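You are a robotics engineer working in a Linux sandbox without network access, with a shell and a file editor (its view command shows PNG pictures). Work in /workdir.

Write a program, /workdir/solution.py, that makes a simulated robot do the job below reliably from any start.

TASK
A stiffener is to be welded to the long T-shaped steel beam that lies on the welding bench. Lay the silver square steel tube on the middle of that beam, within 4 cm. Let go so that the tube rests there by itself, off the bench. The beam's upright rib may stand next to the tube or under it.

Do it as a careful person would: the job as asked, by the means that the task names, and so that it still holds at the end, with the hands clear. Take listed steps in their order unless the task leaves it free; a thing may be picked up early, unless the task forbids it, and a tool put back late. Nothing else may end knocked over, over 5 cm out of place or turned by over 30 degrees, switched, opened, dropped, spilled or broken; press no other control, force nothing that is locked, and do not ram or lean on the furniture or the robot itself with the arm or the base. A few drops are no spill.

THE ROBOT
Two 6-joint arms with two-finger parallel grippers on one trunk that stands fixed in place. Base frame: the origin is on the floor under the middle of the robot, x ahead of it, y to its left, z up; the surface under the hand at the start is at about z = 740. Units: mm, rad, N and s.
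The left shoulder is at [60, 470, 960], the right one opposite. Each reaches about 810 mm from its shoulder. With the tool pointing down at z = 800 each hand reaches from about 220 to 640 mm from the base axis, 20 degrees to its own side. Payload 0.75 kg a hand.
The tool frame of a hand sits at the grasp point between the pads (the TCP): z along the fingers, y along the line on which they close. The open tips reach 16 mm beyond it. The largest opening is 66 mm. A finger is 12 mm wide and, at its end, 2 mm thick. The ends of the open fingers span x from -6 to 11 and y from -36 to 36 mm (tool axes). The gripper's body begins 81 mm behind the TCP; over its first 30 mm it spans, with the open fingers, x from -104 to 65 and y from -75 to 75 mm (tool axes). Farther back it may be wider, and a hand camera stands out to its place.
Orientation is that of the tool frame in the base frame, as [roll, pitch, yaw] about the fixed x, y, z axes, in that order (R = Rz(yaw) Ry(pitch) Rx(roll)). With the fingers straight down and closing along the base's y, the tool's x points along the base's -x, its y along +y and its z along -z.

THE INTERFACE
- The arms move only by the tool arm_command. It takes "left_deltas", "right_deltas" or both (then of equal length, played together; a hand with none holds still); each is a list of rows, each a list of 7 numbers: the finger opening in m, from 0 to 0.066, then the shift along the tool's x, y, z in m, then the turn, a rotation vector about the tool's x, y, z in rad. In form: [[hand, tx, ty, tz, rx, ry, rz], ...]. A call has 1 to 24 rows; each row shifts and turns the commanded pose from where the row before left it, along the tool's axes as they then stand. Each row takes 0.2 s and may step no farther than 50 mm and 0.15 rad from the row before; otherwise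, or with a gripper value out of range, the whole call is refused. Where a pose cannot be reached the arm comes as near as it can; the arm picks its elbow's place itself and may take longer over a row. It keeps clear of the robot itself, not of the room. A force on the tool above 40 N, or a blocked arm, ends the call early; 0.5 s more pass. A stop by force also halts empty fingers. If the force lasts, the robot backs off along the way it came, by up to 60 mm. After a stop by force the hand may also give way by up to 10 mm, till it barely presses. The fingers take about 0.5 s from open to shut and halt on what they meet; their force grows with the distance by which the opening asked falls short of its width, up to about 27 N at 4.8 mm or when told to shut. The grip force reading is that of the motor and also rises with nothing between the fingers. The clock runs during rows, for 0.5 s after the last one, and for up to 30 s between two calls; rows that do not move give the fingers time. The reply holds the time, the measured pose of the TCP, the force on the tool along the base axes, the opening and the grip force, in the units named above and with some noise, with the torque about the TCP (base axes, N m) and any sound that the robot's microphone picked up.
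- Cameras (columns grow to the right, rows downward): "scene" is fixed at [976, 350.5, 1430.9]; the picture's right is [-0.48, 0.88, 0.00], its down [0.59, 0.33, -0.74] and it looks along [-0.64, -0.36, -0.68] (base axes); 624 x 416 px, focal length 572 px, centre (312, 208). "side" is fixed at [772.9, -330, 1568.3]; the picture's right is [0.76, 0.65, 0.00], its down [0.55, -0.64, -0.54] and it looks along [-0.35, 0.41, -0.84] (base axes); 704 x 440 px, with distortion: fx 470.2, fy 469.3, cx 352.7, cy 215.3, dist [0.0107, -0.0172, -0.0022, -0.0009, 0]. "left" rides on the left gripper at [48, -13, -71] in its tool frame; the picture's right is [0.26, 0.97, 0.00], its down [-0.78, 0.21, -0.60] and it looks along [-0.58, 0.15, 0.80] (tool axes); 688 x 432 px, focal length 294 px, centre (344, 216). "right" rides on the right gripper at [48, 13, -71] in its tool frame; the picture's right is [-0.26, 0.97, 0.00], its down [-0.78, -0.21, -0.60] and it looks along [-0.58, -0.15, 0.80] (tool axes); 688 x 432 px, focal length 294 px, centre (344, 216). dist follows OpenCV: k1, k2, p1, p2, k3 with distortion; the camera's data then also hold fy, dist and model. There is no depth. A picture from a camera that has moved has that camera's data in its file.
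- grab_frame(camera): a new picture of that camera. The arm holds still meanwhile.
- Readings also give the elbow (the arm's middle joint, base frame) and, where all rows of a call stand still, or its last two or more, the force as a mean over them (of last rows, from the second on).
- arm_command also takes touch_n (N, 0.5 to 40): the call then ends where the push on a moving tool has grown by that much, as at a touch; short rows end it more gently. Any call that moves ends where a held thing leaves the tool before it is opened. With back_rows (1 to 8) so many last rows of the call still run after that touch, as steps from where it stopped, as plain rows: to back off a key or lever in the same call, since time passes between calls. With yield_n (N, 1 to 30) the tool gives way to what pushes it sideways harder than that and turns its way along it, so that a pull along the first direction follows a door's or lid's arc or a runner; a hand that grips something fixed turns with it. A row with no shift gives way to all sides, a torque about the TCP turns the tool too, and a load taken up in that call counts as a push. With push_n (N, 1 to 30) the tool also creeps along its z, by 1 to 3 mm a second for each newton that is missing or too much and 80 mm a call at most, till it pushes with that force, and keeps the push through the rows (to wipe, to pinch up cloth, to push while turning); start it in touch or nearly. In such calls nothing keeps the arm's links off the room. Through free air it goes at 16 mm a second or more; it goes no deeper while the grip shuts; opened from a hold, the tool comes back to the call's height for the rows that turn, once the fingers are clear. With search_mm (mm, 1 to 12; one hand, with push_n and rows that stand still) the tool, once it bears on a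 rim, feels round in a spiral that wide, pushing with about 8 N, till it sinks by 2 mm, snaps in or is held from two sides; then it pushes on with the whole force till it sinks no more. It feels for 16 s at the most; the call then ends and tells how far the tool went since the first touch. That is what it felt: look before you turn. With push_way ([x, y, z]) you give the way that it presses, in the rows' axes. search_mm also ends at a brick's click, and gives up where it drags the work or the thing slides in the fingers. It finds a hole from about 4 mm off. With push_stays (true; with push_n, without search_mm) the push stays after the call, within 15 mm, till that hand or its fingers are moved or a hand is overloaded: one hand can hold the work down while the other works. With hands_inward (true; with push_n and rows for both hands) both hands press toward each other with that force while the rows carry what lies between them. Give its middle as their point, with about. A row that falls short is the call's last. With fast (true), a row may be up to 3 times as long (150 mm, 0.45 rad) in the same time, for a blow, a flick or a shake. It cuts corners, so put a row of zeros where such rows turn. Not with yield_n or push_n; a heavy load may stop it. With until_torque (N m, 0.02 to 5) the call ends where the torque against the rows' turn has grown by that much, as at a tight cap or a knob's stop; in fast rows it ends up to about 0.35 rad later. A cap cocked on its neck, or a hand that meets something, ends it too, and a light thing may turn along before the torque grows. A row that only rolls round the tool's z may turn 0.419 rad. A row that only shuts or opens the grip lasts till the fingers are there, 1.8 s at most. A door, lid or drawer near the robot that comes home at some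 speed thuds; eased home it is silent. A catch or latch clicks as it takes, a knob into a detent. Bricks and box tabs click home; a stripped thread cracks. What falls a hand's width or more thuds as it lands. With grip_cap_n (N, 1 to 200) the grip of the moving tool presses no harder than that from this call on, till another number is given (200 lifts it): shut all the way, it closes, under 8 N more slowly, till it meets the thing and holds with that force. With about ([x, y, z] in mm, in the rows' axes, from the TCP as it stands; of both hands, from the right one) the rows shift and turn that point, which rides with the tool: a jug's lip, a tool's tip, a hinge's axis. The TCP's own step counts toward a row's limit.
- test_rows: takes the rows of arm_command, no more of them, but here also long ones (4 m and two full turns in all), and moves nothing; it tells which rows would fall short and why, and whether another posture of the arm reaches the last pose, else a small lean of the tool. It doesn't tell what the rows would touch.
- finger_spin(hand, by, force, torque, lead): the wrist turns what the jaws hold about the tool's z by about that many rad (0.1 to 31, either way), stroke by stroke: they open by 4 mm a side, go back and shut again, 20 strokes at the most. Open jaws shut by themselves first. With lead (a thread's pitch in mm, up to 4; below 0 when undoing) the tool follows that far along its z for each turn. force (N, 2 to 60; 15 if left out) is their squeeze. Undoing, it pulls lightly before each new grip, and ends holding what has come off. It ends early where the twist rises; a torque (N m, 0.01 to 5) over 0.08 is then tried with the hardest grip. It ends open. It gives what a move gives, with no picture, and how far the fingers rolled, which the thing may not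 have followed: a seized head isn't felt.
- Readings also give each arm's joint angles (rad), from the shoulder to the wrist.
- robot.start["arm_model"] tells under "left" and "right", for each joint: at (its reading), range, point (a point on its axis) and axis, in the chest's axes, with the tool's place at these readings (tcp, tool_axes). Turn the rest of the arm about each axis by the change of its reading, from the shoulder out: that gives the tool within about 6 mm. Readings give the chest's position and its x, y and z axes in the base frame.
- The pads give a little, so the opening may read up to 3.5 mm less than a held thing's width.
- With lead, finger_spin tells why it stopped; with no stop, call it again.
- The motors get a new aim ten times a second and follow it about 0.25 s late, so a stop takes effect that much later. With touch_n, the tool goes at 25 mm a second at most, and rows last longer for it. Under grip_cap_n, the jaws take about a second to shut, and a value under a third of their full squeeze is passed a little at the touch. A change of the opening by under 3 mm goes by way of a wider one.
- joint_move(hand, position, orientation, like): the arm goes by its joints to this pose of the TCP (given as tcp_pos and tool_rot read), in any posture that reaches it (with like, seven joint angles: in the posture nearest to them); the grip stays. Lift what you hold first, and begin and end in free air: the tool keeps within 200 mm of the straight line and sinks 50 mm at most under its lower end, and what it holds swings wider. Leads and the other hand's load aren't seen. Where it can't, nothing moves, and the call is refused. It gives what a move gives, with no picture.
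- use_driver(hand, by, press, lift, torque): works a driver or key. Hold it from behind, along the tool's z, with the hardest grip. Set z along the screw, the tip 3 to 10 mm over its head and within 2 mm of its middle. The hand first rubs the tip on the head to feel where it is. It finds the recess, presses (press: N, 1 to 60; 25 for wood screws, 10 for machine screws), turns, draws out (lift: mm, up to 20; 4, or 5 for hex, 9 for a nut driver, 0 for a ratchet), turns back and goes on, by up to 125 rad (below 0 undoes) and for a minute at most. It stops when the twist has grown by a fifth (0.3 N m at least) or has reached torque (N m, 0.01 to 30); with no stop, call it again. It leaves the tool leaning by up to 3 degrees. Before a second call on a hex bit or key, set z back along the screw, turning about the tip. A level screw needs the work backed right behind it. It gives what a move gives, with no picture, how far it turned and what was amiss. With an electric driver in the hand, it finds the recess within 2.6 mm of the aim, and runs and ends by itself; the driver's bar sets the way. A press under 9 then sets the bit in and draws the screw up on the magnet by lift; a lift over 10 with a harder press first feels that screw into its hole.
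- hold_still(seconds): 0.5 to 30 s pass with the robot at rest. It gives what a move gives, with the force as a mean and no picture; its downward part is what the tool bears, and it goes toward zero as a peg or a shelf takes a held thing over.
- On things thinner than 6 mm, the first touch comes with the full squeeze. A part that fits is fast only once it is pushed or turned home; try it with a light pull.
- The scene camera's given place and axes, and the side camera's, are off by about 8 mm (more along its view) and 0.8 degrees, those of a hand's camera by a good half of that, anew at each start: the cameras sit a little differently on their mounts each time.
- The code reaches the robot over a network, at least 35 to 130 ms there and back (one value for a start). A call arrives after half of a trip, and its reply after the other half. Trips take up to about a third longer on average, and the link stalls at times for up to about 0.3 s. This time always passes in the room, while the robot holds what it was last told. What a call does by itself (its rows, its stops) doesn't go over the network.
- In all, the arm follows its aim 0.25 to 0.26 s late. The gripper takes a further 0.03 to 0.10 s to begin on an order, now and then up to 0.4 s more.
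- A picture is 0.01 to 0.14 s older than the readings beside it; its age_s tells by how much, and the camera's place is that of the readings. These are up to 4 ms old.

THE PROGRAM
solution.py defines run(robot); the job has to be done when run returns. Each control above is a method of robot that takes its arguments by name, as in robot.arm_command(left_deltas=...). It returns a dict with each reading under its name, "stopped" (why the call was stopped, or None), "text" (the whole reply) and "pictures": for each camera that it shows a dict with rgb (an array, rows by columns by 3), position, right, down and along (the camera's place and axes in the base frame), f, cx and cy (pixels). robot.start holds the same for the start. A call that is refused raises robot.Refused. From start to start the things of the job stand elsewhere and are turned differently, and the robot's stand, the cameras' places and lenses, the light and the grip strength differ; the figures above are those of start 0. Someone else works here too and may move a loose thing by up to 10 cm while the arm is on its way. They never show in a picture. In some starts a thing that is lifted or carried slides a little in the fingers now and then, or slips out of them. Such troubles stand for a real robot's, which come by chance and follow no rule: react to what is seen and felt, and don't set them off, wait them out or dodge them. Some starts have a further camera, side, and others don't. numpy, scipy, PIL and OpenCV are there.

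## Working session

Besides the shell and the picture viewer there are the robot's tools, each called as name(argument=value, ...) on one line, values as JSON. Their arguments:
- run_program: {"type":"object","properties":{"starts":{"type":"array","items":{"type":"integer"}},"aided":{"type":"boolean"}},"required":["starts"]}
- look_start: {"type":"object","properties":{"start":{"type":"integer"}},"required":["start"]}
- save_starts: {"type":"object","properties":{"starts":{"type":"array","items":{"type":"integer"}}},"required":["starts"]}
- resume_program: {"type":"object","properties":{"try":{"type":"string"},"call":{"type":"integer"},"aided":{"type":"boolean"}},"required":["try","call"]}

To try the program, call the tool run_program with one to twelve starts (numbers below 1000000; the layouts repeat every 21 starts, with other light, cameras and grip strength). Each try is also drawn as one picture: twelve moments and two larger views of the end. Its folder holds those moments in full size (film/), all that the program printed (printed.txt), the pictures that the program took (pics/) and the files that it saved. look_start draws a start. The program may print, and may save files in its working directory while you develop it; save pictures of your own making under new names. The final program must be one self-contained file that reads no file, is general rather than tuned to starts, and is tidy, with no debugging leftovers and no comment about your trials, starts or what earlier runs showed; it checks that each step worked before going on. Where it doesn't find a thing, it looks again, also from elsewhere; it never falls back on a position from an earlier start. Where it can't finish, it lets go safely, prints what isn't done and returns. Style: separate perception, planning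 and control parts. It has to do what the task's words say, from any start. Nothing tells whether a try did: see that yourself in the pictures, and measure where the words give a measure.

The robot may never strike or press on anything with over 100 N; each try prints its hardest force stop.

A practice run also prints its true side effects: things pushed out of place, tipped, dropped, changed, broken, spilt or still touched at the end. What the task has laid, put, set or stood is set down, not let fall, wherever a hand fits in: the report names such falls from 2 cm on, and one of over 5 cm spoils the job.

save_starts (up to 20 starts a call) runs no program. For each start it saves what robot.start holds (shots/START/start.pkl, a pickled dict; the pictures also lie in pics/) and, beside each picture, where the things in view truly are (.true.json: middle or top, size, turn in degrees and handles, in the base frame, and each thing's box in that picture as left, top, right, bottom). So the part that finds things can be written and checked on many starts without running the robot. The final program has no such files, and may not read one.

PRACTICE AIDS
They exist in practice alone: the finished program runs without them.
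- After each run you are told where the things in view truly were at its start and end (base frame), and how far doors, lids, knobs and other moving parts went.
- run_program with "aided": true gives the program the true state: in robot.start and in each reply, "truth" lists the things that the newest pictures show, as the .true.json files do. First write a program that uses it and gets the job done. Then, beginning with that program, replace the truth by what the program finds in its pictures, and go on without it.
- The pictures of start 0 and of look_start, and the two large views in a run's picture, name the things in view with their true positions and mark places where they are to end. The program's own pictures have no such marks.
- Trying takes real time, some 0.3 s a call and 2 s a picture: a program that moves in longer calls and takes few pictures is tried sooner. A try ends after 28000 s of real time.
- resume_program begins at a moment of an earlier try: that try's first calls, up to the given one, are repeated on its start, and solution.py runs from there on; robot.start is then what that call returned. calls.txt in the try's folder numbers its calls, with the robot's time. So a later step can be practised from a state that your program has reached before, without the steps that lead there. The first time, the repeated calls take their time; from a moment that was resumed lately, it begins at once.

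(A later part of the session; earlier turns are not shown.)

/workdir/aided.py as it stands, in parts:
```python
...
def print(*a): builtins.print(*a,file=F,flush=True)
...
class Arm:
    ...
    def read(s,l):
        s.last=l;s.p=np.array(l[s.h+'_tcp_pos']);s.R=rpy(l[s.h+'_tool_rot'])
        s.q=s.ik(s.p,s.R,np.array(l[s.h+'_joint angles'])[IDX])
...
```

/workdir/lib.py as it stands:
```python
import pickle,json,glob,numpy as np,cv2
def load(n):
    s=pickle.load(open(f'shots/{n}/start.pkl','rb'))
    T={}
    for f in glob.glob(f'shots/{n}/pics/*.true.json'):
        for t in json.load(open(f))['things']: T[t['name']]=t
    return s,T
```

View /tmp/m.png

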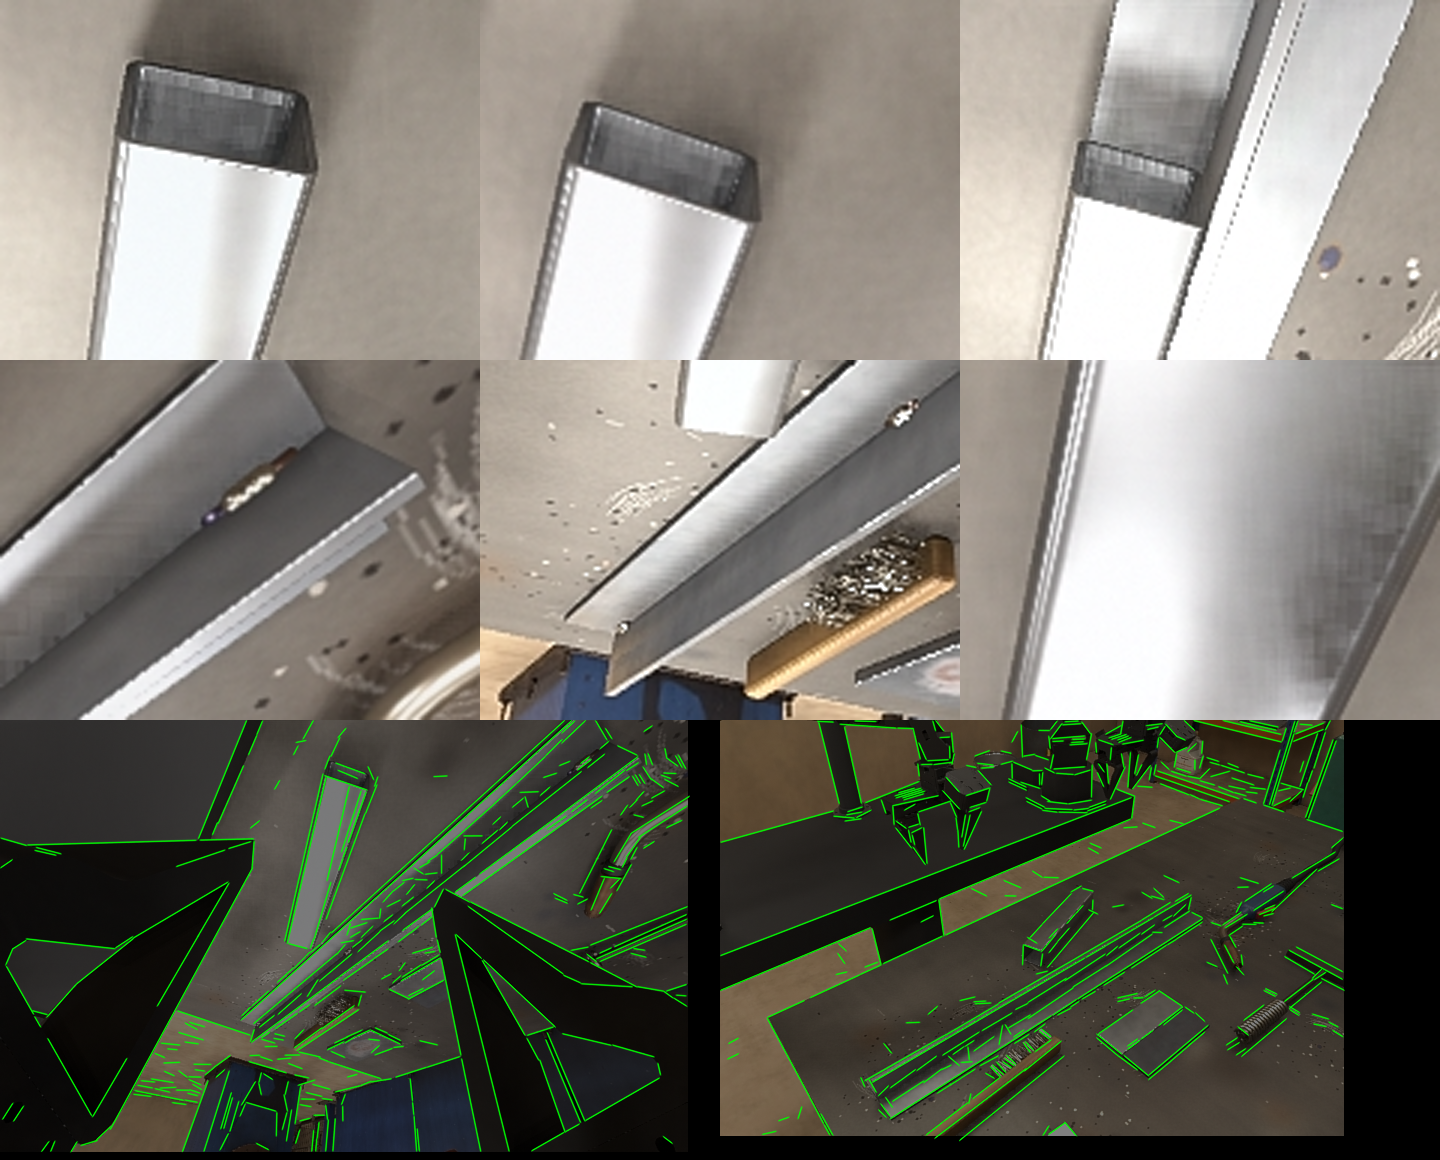

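```bash
cd /workdir; python - <<'E'
import cv2,numpy as np
from lib import *
from scipy.spatial.transform import Rotation as Rot
rows=[]
for n in (1,4,9):
    s,T=load(n);im=s['pictures']['left']['rgb'][...,::-1]
    c=cv2.resize(im[90:260,170:520],None,fx=2.2,fy=2.2,interpolation=cv2.INTER_CUBIC)
    a=(255*(c/255.)**0.5).astype(np.uint8)
    im=s['pictures']['right']['rgb'][:,::-1,::-1]
    c=cv2.resize(im[90:260,170:520],None,fx=2.2,fy=2.2,interpolation=cv2.INTER_CUBIC)
    rows.append(np.hstack([a,(255*(c/255.)**0.5).astype(np.uint8)]))
cv2.imwrite('/tmp/m.png',np.vstack(rows))
for h in('left','right'):
  M=[]
  for n in range(40):
    s,T=load(n);p=s['pictures'][h];R=Rot.from_euler('xyz',s[h+'_tool_rot']).as_matrix()
    M.append(np.r_[R.T@(p['position']-s[h+'_tcp_pos']),R.T@p['right'],R.T@p['down'],R.T@p['along']])
  print(np.mean(M,0).round(4),np.std(M,0).round(4))
E
```

```text
[ 4.80781e+01 -1.27152e+01 -7.10878e+01  2.55900e-01  9.66700e-01
 -5.00000e-04 -7.75700e-01  2.05000e-01 -5.96800e-01 -5.76800e-01
  1.53100e-01  8.02400e-01] [4.167e-01 3.228e-01 2.542e-01 1.000e-03 3.000e-04 1.000e-03 6.000e-04
 1.000e-03 8.000e-04 7.000e-04 1.000e-03 6.000e-04]
[ 4.80712e+01  1.25459e+01 -7.08311e+01 -2.55900e-01  9.66700e-01
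 -3.00000e-04 -7.75700e-01 -2.05500e-01 -5.96700e-01 -5.76900e-01
 -1.52400e-01  8.02500e-01] [6.348e-01 6.752e-01 1.444e-01 9.000e-04 2.000e-04 9.000e-04 7.000e-04
 1.000e-03 9.000e-04 1.000e-03 8.000e-04 7.000e-04]
```

View /tmp/m.png

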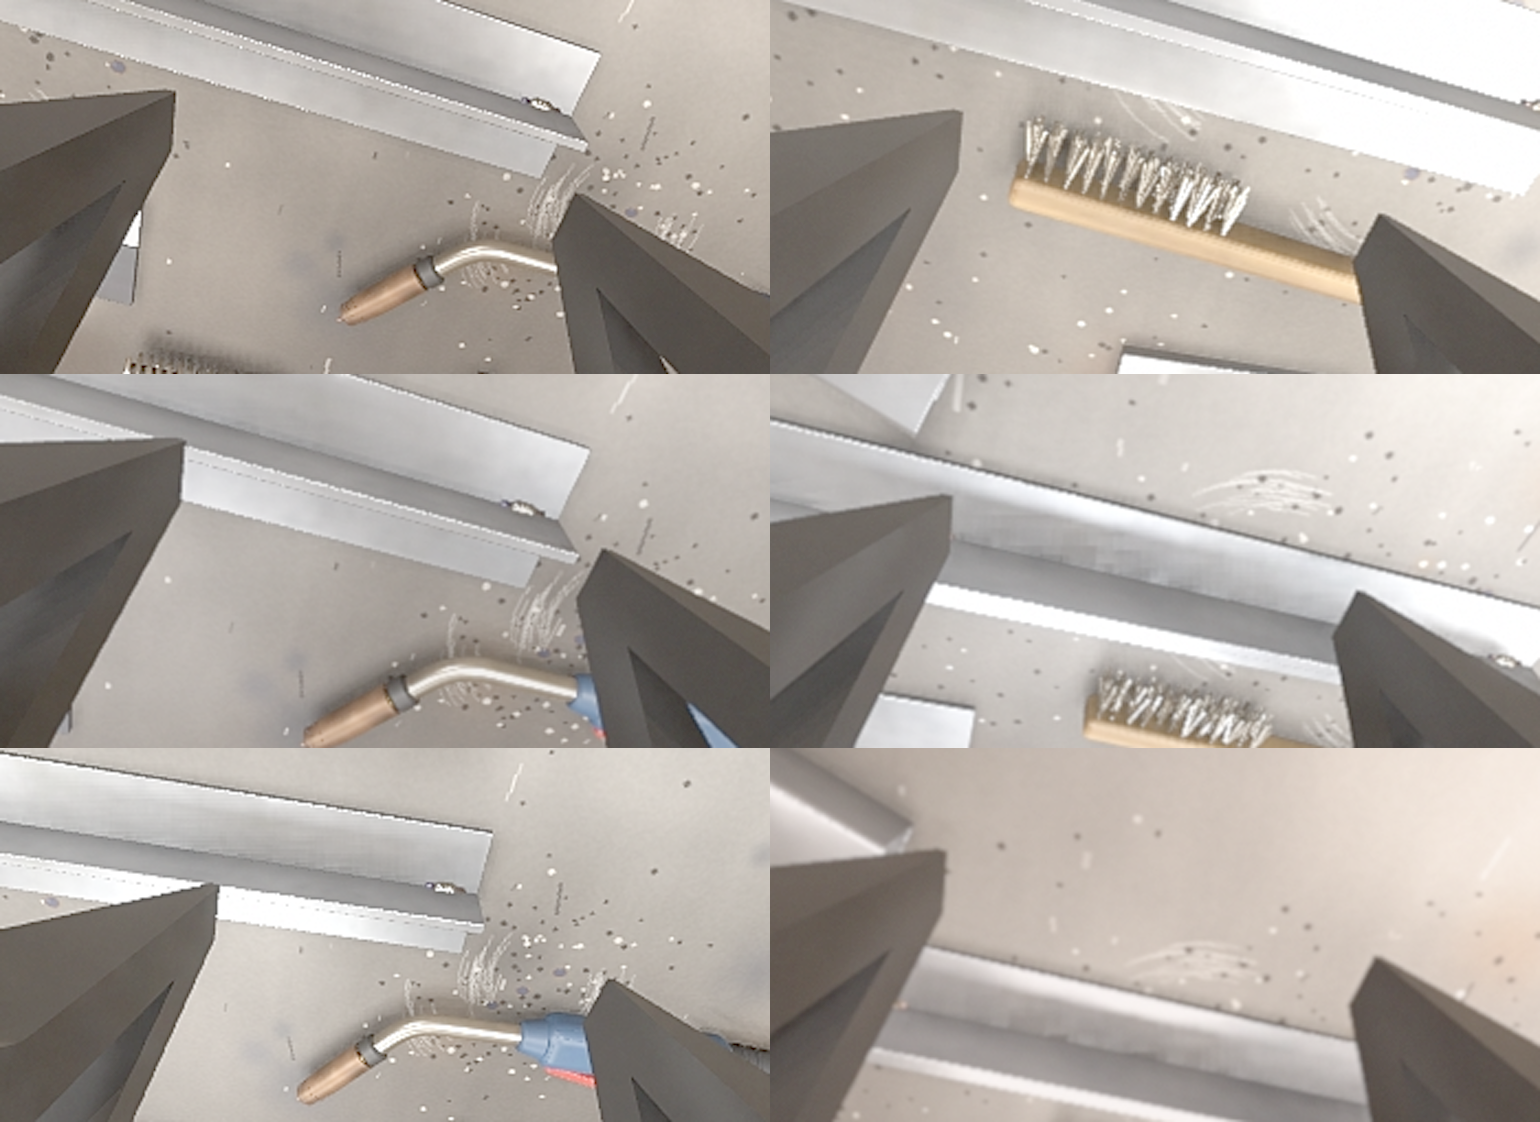

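```bash
cd /workdir; cat > vis.py <<'E'
import cv2
import numpy as np
from scipy.spatial.transform import Rotation

BENCH_Z = 740.0
TUBE_LENGTH, TUBE_SIDE, TUBE_CORNER = 220.0, 40.0, 4.0
BEAM_LENGTH, BEAM_WIDTH, BEAM_HEIGHT, PLATE = 700.0, 80.0, 46.0, 6.0
UP = np.array([0.0, 0.0, 1.0])
DEG = np.pi / 180


def turn(rotvec):
    return Rotation.from_rotvec(rotvec).as_matrix()


def rotvec_of(matrix):
    return Rotation.from_matrix(matrix).as_rotvec()


def from_rpy(rpy):
    return Rotation.from_euler("xyz", rpy).as_matrix()


def unit(v):
    return v / np.maximum(np.linalg.norm(v, axis=-1, keepdims=True), 1e-9)


class Pose:
    """A frame: origin p and axes R (columns)."""

    def __init__(self, p, R):
        self.p, self.R = np.asarray(p, float), R

    @staticmethod
    def of(six):
        return Pose(six[:3], from_rpy(six[3:]))

    def six(self):
        return np.r_[self.p, Rotation.from_matrix(self.R).as_euler("xyz")]

    def __matmul__(self, other):
        return Pose(self.p + self.R @ other.p, self.R @ other.R)

    def inverse(self):
        return Pose(-self.R.T @ self.p, self.R.T)

    def __call__(self, points):
        return points @ self.R.T + self.p

    def shifted(self, offset):
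        return Pose(self.p + offset, self.R)


class Picture:
    """One camera picture, reduced to sub-pixel edge points that can be looked up by direction."""

    BINS = 16

    def __init__(self, name, data):
        self.name = name
        axes = np.column_stack([data["right"], data["down"], data["along"]])
        self.pose = Pose(data["position"], Rotation.from_matrix(axes).as_matrix())
        self.focal = np.array([data["f"], data.get("fy", data["f"])])
        self.centre = np.array([data["cx"], data["cy"]]) - 0.5
        rgb = np.ascontiguousarray(data["rgb"])
        if data.get("dist") is not None:
            lens = np.diag([*self.focal, 1.0])
            lens[:2, 2] = self.centre
            rgb = cv2.undistort(rgb, lens, np.asarray(data["dist"], float))
        self.rgb = rgb
        self.grey = cv2.cvtColor(rgb, cv2.COLOR_RGB2GRAY)
        self.size = np.array(self.grey.shape[::-1])
        self.clear = self._clear_of_robot()
        self._find_edges()

    def _clear_of_robot(self):
        """The robot is far darker than the bench and the steel."""
        smooth = cv2.GaussianBlur(self.grey, (0, 0), 1.0)
        dark = (smooth < 0.42 * np.percentile(smooth, 80)).astype(np.uint8)
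        dark = cv2.morphologyEx(dark, cv2.MORPH_OPEN, np.ones((5, 5), np.uint8))
        count, labels, stats, _ = cv2.connectedComponentsWithStats(dark)
        large = stats[:, cv2.CC_STAT_AREA] > 2500
        large[0] = False
        return cv2.dilate(large[labels].astype(np.uint8), np.ones((5, 5), np.uint8)) == 0

    def _find_edges(self):
        rgb = self.rgb.astype(np.float32)
        layers = [rgb.mean(axis=2), 0.7 * (rgb[..., 0] - rgb[..., 2])]
        x, y = np.meshgrid(np.arange(-7, 8.0), np.arange(-7, 8.0))
        responses = []
        for angle in np.arange(self.BINS) * np.pi / self.BINS:
            across = x * np.cos(angle) + y * np.sin(angle)
            along = y * np.cos(angle) - x * np.sin(angle)
            kernel = across * np.exp(-0.5 * ((across / 0.85) ** 2 + (along / 2.8) ** 2))
            kernel /= (kernel * across).sum()
            responses.append(np.hypot(*[cv2.filter2D(layer, -1, kernel) for layer in layers]))
        responses = np.array(responses)
        bins, size = responses.argmax(axis=0), responses.max(axis=0)
        noise = max(np.median(size), 0.45)
        rows, cols = np.nonzero(size > 2.2 * noise)
        bins, peak = bins[rows, cols], size[rows, cols]
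        normal = np.column_stack([np.cos(bins * np.pi / self.BINS), np.sin(bins * np.pi / self.BINS)])
        before, after = [map_coordinates(responses, [bins, rows + s * normal[:, 1], cols + s * normal[:, 0]],
                                         order=1, mode="nearest") for s in (-1, 1)]
        ridge = (peak > before) & (peak >= after)
        offset = 0.5 * (before - after) / np.minimum(before + after - 2 * peak, -1e-6)
        points = np.column_stack([cols, rows]) + normal * offset[:, None]
        self.edge_points = np.vstack([points[ridge], [-1e4, -1e4]]).astype(np.float32)
        self.edge_strength = np.append((peak / (peak + 3 * noise))[ridge], 0).astype(np.float32)
        rows, cols, bins = rows[ridge], cols[ridge], bins[ridge]
        self.nearest = np.full(responses.shape, -1, np.int32)
        for k in range(self.BINS):
            chosen = np.nonzero((bins - k + 1) % self.BINS <= 2)[0]
            if len(chosen):
                blank = np.ones(self.grey.shape, np.uint8)
                blank[rows[chosen], cols[chosen]] = 0
                _, labels = cv2.distanceTransformWithLabels(blank, cv2.DIST_L2, 5, labelType=cv2.DIST_LABEL_PIXEL)
                self.nearest[k] = chosen[labels - 1]

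    def project(self, points):
        """Pixels of points given in the camera's frame."""
        return points[..., :2] / np.maximum(points[..., 2:], 1.0) * self.focal + self.centre

    def rays(self, pixels):
        flat = (pixels - self.centre) / self.focal
        return np.concatenate([flat, np.ones_like(flat[..., :1])], axis=-1) @ self.pose.R.T

    def _index(self, pixels):
        index = np.clip(np.rint(pixels), 0, self.size - 1).astype(np.int32)
        return index[..., 1], index[..., 0]

    def inside(self, pixels):
        return ((pixels > 3) & (pixels < self.size - 4)).all(axis=-1)

    def shows(self, pixels):
        return self.inside(pixels) & self.clear[self._index(pixels)]

    def match(self, pixels, normals):
        """Offset along the normal to the nearest edge of like direction, its distance and its strength."""
        bins = np.rint(np.arctan2(normals[..., 1], normals[..., 0]) * self.BINS / np.pi).astype(int) % self.BINS
        index = self.nearest[(bins, *self._index(pixels))]
        delta = self.edge_points[index] - pixels
        across = delta[..., 0] * normals[..., 0] + delta[..., 1] * normals[..., 1]
        along = delta[..., 0] * normals[..., 1] - delta[..., 1] * normals[..., 0]
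        return across, np.hypot(across, np.maximum(np.abs(along) - 1, 0)), self.edge_strength[index]
E
sed -i 's/^from scipy.spatial.transform/from scipy.ndimage import map_coordinates\nfrom scipy.spatial.transform/' vis.py
python - <<'E'
from vis import *
from lib import *
import time
o=[]
for n,c in((4,'left'),(6,'scene'),(8,'scene'),(23,'scene')):
    s,T=load(n);t=time.time();P=Picture(c,s['pictures'][c]);print(time.time()-t,len(P.edge_points))
    im=(P.rgb[...,::-1]*0.4).astype(np.uint8);im[~P.clear]=(80,0,0)
    e=np.rint(P.edge_points[:-1]).astype(int).clip(0,P.size-1);im[e[:,1],e[:,0]]=(P.edge_strength[:-1,None]*[255,255,255])
    k=np.zeros((432,688,3),np.uint8);k[:im.shape[0],:im.shape[1]]=im;o.append(k)
cv2.imwrite('/tmp/m.png',np.vstack([np.hstack(o[:2]),np.hstack(o[2:])]))
s,T=load(1);P=Picture('left',s['pictures']['left']);tool=Pose(s['left_tcp_pos'],from_rpy(s['left_tool_rot']))
eye=tool.inverse()(P.pose.p)
for px,y in(((249,131),-33),((248,156),-33),((197,258),-33),((432,178),33),((421,200),33),((432,258),33)):
    r=tool.R.T@P.rays(np.array(px,float));print(px,(eye+r*(y-eye[1])/r[1]).round(1),(eye+r*(16-eye[2])/r[2]).round(1))
E
```

```text
0.6012647151947021 33864
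0.5200238227844238 35223
0.5012776851654053 37493
0.4996304512023926 29558
(249, 131) [  7.1 -33.   20.4] [  9. -32.  16.]
(248, 156) [ -2.5 -33.   21.7] [  0.6 -31.8  16. ]
(197, 258) [ -7.6 -33.  -22.3] [-51.3 -49.   16. ]
(432, 178) [ 4.3 33.  24.8] [ 8.3 28.8 16. ]
(421, 200) [-5.8 33.  24.7] [-0.9 28.8 16. ]
(432, 258) [-10.9  33.   -2.1] [-26.4  45.   16. ]
```

View /tmp/m.png

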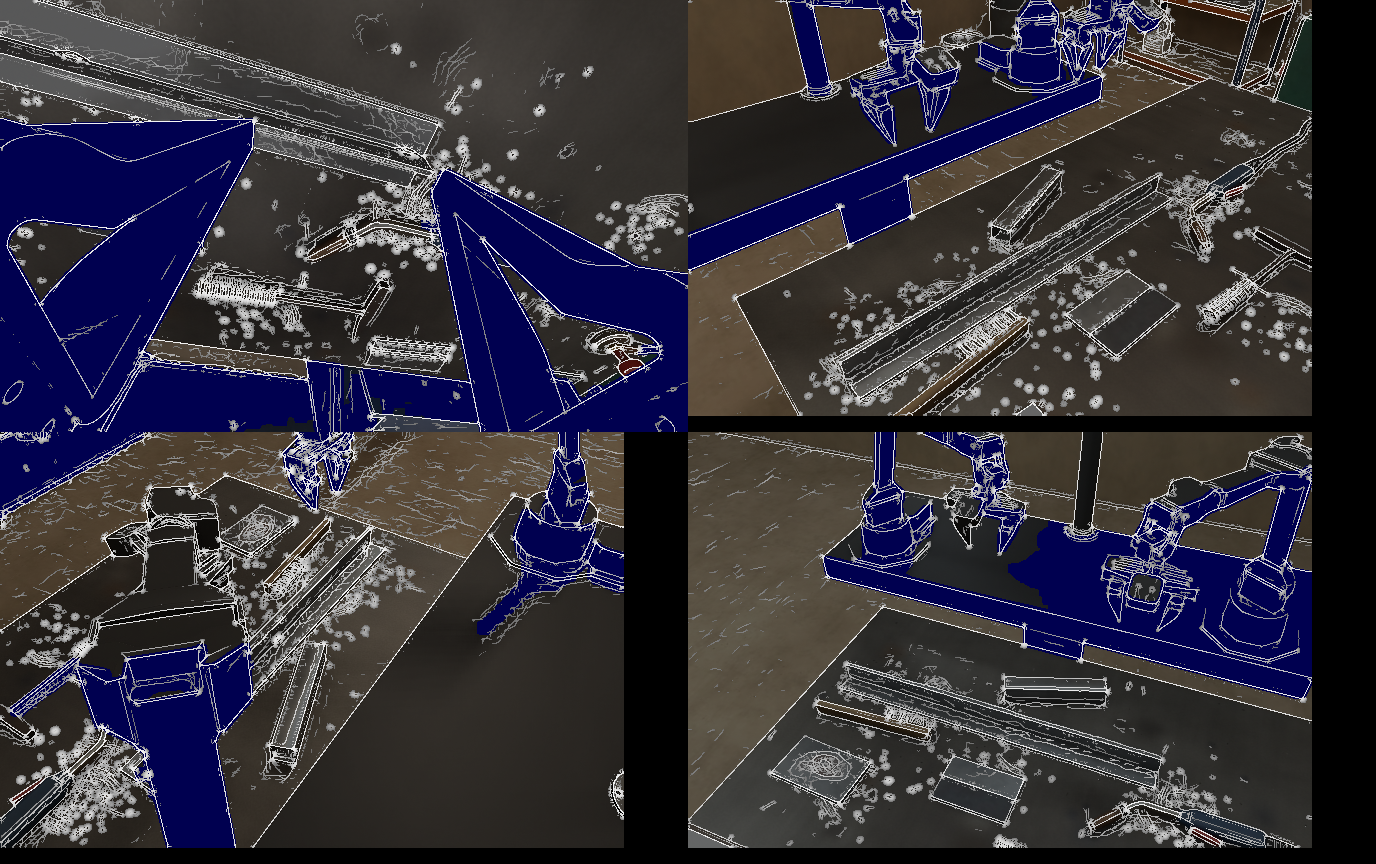

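```bash
cd /workdir; python - <<'E'
s=open('vis.py').read()
s=s.replace("""        ridge = (peak > before) & (peak >= after)
""","""        local = np.hypot(*[sum(gaussian_filter(layer, 0.85, order=order)[rows, cols] * normal[:, axis]
                               for axis, order in enumerate([(0, 1), (1, 0)])) for layer in layers])
        straight = (local > 0.6 * peak) & (local < 1.5 * peak)
        ridge = (peak > before) & (peak >= after) & straight
""").replace("import map_coordinates","import gaussian_filter, map_coordinates")
s+='''

class Shape:
    """A part as straight edges (for matching) and boxes (for hiding), in its own frame: x along, z up."""

    boxes = ()

    def edges(self, eye):
        """List of (start, end, weight) as seen from eye."""
        raise NotImplementedError

    def hides(self, points, eye):
        hidden = np.zeros(len(points), bool)
        way = eye - points
        way = np.where(np.abs(way) < 1e-6, 1e-6, way)
        for low, high in self.boxes:
            a, b = (np.asarray(low) - points) / way, (np.asarray(high) - points) / way
            enter, leave = np.minimum(a, b).max(axis=1), np.maximum(a, b).min(axis=1)
            hidden |= (enter < leave) & (leave > 0) & (enter < 1)
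        return hidden

    def outline(self, eye, spacing):
        """Visible points on the edges, with their directions, weights and edge numbers."""
        parts = []
        for number, (start, end, weight) in enumerate(self.edges(eye)):
            start, way = np.asarray(start, float), np.subtract(end, start)
            count = max(2, int(np.linalg.norm(way) / spacing))
            share = (np.arange(count)[:, None] + 0.5) / count
            parts.append(np.hstack([start + share * way, np.tile([*unit(way), weight, number], (count, 1))]))
        table = np.vstack(parts)
        table = table[~self.hides(table[:, :3], eye)]
        return table[:, :3], table[:, 3:6], table[:, 6], table[:, 7].astype(int)


class Tube(Shape):
    name = "tube"
    length, width, rest_z = TUBE_LENGTH, TUBE_SIDE, BENCH_Z + TUBE_SIDE / 2
    half = np.array([TUBE_LENGTH, TUBE_SIDE, TUBE_SIDE]) / 2
    boxes = [(-(half - inset), half - inset) for inset in ([0.3, 0.5, 4.5], [0.3, 4.5, 0.5])]

    def edges(self, eye):
        x, h = TUBE_LENGTH / 2, TUBE_SIDE / 2
        flat = h - TUBE_CORNER
        edges = []
        for sy, sz in ((1, 1), (1, -1), (-1, 1), (-1, -1)):
            corner, outward = np.array([sy, sz]) * flat, unit(np.array([sy, sz], float))
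            faces_seen = int(eye[1] * sy > h) + int(eye[2] * sz > h)
            if faces_seen == 1:
                sight = unit(corner - eye[1:])
                rim = np.array([sight[1], -sight[0]])
                outward = rim * np.sign(rim @ outward)
            if faces_seen:
                y, z = corner + TUBE_CORNER * outward
                edges.append(((-x, y, z), (x, y, z), 1.0 if faces_seen == 1 else 0.6))
        for end in (-x, x):
            for s in (-h, h):
                edges.append(((end, -flat, s), (end, flat, s), 2.0))
                edges.append(((end, s, -flat), (end, s, flat), 2.0))
        return edges


class Beam(Shape):
    name = "beam"
    length, width, rest_z = BEAM_LENGTH, BEAM_WIDTH, BENCH_Z
    boxes = [((-BEAM_LENGTH / 2 + 0.2, -w / 2 + 0.2, 0.2), (BEAM_LENGTH / 2 - 0.2, w / 2 - 0.2, h - 0.2))
             for w, h in ((BEAM_WIDTH, PLATE), (PLATE, BEAM_HEIGHT))]

    def edges(self, eye):
        x, w, r = BEAM_LENGTH / 2, BEAM_WIDTH / 2, PLATE / 2
        section = [(-w, 0), (-w, PLATE), (-r, PLATE), (-r, BEAM_HEIGHT),
                   (r, BEAM_HEIGHT), (r, PLATE), (w, PLATE), (w, 0)]
        edges = [((-x, y, z), (x, y, z), 1.0) for y, z in section if z > 0 or eye[1] * np.sign(y) > 2 * w]
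        for end in (-x, x):
            for i in (1, 2, 4, 5):
                edges.append(((end, *section[i]), (end, *section[i + 1]), 2.0))
        return edges


TUBE, BEAM = Tube(), Beam()


def sample_outline(picture, camera, shape, pose, blockers=(), pixel_step=6.0):
    """Outline points of a part that the picture shows, evenly spread in pixels."""
    points, ways, weights, numbers = shape.outline(pose.inverse()(camera.p), 1.0)
    to_camera = camera.inverse() @ pose
    pixels = picture.project(to_camera(points))
    tangents = picture.project(to_camera(points + ways)) - pixels
    keep = (to_camera(points)[:, 2] > 15) & picture.shows(pixels)
    for other, other_pose in blockers:
        back = other_pose.inverse()
        keep &= ~other.hides(back(pose(points)), back(camera.p))
    travelled = np.cumsum(np.linalg.norm(tangents, axis=1) * weights * keep) // pixel_step
    keep &= np.diff(travelled, prepend=0) > 0
    return points[keep], unit(tangents[keep] @ [[0, 1], [-1, 0]]), numbers[keep]


def closeness(distance, strength, width):
    return strength * np.exp(-0.5 * (distance / width) ** 2)
'''
open('vis.py','w').write(s)
E
cat > fingers.py <<'E'
from vis import *
from lib import *
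from scipy.optimize import least_squares
import pickle
np.set_printoptions(suppress=True,precision=1,linewidth=200)
# vertices per finger (near finger: same side as camera, far finger), for the left hand
V=np.array([[[9,-50,-8],[6,-33,20],[-4,-33,20],[-8,-33,-10]],[[9,50,-8],[6,33,20],[-4,33,20],[-8,33,-10]]],float)
data=[]
for n in range(40):
    s,T=load(n)
    for h in('left','right'):
        P=Picture(h,s['pictures'][h]);tool=Pose(s[h+'_tcp_pos'],from_rpy(s[h+'_tool_rot']))
        g=P.grey.astype(float);sg=1 if h=='left' else -1
        # silhouette from the dark mask, refined on edge points
        mount=Pose([48,-13*sg,-71],(tool.inverse()@P.pose).R)
        m=cv2.erode((~P.clear).astype(np.uint8),np.ones((5,5),np.uint8))
        if sg<0:m=m[:,::-1]
        m=np.ascontiguousarray(m)
        E=P.edge_points[:-1][P.edge_strength[:-1]>0.75].copy()
        if sg<0:E[:,0]=687-E[:,0]
        b=cv2.morphologyEx(m,cv2.MORPH_GRADIENT,np.ones((5,5),np.uint8))
        I=np.rint(E).astype(int).clip(0,P.size-1);E=E[b[I[:,1],I[:,0]]>0]
        data.append((n,h,E,s[h+'_gripper_width'],(tool.inverse()@P.pose).p))
pickle.dump(data,open('/tmp/fing.pkl','wb'))
E
python fingers.py; cat > fingers2.py <<'E'
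from vis import *
import pickle
from scipy.optimize import least_squares
from scipy.spatial import cKDTree
np.set_printoptions(suppress=True,precision=1,linewidth=200)
data=pickle.load(open('/tmp/fing.pkl','rb'))
R0=Rotation.from_matrix(np.array([[.2559,.9667,0],[-.7757,.2053,-.5968],[-.5768,.1528,.8024]]).T).as_matrix()
def proj(X,m):
    c=(X-([48,-12.7,-71]+m[:3]))@(turn(m[3:]*DEG)@R0);return c[...,:2]/c[...,2:]*293.5+[343.5,215.5]
def verts(v,w):
    V=np.array([[[v[0],-33-v[8],-10],[v[1],-33,v[2]],[v[3],-33,v[2]],[v[4],-33,-10]],[[v[5],33+v[8],-10],[v[1],33,v[2]],[v[3],33,v[2]],[v[6],33,-10]]],float)
    V[0,0,1]=-33-v[7]
    V[0,:,1]-=(w-66)/2;V[1,:,1]+=(w-66)/2;return V
def pts(v,w):
    V=verts(v,w);t=np.linspace(.15,.9,8)[:,None]
    A=V[:,:3].reshape(-1,3);B=V[:,1:].reshape(-1,3)
    return (A[:,None]+t*(B-A)[:,None]).reshape(-1,3),np.repeat(unit(B-A),8,0)
v=np.array([12,5.5,20,-4.5,-8,12,-10,12,12.]);M=np.zeros((len(data),6));rng=np.random.default_rng(0)
trees=[cKDTree(d[2]) for d in data]
for it in range(6):
    obs=[]
    for i,d in enumerate(data):
        X,W=pts(v,d[3])
        if it in(0,2):
            H=rng.normal(size=(3000,3))*4
            c=(X[None]-([48,-12.7,-71]+H[:,None]))@R0;u=c[...,:2]/c[...,2:]*293.5+[343.5,215.5]
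            k=np.minimum(trees[i].query(u,distance_upper_bound=9)[0],8).mean(1).argmin();M[i]=np.r_[H[k],0,0,0]
        u=proj(X,M[i]);t=unit(proj(X+W,M[i])-u);nn=t@[[0,1],[-1,0]];e=d[2][trees[i].query(u)[1]];obs.append((nn,e))
    def f(x):
        v=x[:9];M=x[9:].reshape(-1,6);r=[]
        for i,d in enumerate(data):
            r.append(((proj(pts(v,d[3])[0],M[i])-obs[i][1])*obs[i][0]).sum(1)/0.5);r.append(M[i]/[4,4,4,.35,.35,.35]*.5)
        return np.concatenate(r+[(v[7:]-12)/10])
    S=np.zeros((54*len(data)+2,9+6*len(data)),bool);S[:,:9]=1
    for i in range(len(data)):S[54*i:54*i+54,9+6*i:15+6*i]=1
    r=least_squares(f,np.r_[v,M.ravel()],jac_sparsity=S,loss='soft_l1',max_nfev=12,x_scale='jac');v=r.x[:9];M=r.x[9:].reshape(-1,6)
    print(v,np.median(abs(r.fun))*.5,np.percentile(abs(r.fun),95)*.5)
print(verts(v,66));print(M.mean(0),M.std(0),abs(M).max(0))
pickle.dump(M,open('/tmp/M.pkl','wb'))
E
time python fingers2.py
```

```text
Traceback (most recent call last):
  File "/workdir/fingers.py", line 1, in <module>
    from vis import *
  File "/workdir/vis.py", line 184, in <module>
    class Tube(Shape):
  File "/workdir/vis.py", line 188, in Tube
    boxes = [(-(half - inset), half - inset) for inset in ([0.3, 0.5, 4.5], [0.3, 4.5, 0.5])]
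                ^^^^
NameError: name 'half' is not defined
Traceback (most recent call last):
  File "/workdir/fingers2.py", line 1, in <module>
    from vis import *
  File "/workdir/vis.py", line 184, in <module>
    class Tube(Shape):
  File "/workdir/vis.py", line 188, in Tube
    boxes = [(-(half - inset), half - inset) for inset in ([0.3, 0.5, 4.5], [0.3, 4.5, 0.5])]
                ^^^^
NameError: name 'half' is not defined

real	0m0.500s
user	0m0.642s
sys	0m0.040s
```

```bash
cd /workdir; python - <<'E'
s=open('vis.py').read()
s=s.replace("""    half = np.array([TUBE_LENGTH, TUBE_SIDE, TUBE_SIDE]) / 2
    boxes = [(-(half - inset), half - inset) for inset in ([0.3, 0.5, 4.5], [0.3, 4.5, 0.5])]
""","""    boxes = [(-half, half) for half in np.array([TUBE_LENGTH, TUBE_SIDE, TUBE_SIDE]) / 2
             - [[0.3, 0.5, TUBE_CORNER], [0.3, TUBE_CORNER, 0.5]]]
""")
open('vis.py','w').write(s)
E
python fingers.py; time python fingers2.py
```

```text
[ 12.1   5.6  19.9  -4.6  -7.9  12.  -10.3  12.2  11.9] 0.37696112497668893 2.133169260916244
[ 12.2   5.7  19.6  -4.7  -7.5  12.  -10.7  12.   11.5] 0.18887252408922217 1.0551856097626475
[ 12.2   5.8  19.4  -4.6  -7.2  12.  -10.7  12.1  11.4] 0.3774908948448393 1.7132587489866757
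[ 12.2   5.9  19.2  -4.5  -7.1  12.  -10.6  12.   11.3] 0.21033760686148179 1.0499040213129318
[14.7  7.6 19.  -2.8 -6.  14.3 -8.5  9.1  9.7] 0.1139537588433925 0.5152864763136387
[14.4  8.  16.1 -2.4 -5.3 14.2 -7.6  8.3  8.2] 0.11506379680237558 0.45440713357908274
[[[ 14.4 -41.3 -10. ]
  [  8.  -33.   16.1]
  [ -2.4 -33.   16.1]
  [ -5.3 -33.  -10. ]]

 [[ 14.2  41.2 -10. ]
  [  8.   33.   16.1]
  [ -2.4  33.   16.1]
  [ -7.6  33.  -10. ]]]
[-0.4  0.1  0.1  0.4 -0.  -0. ] [3.2 2.  4.3 0.6 0.4 0.4] [ 9.5  4.9 10.9  1.6  1.2  1.3]
real	0m18.637s
user	0m18.628s
sys	0m0.180s
```

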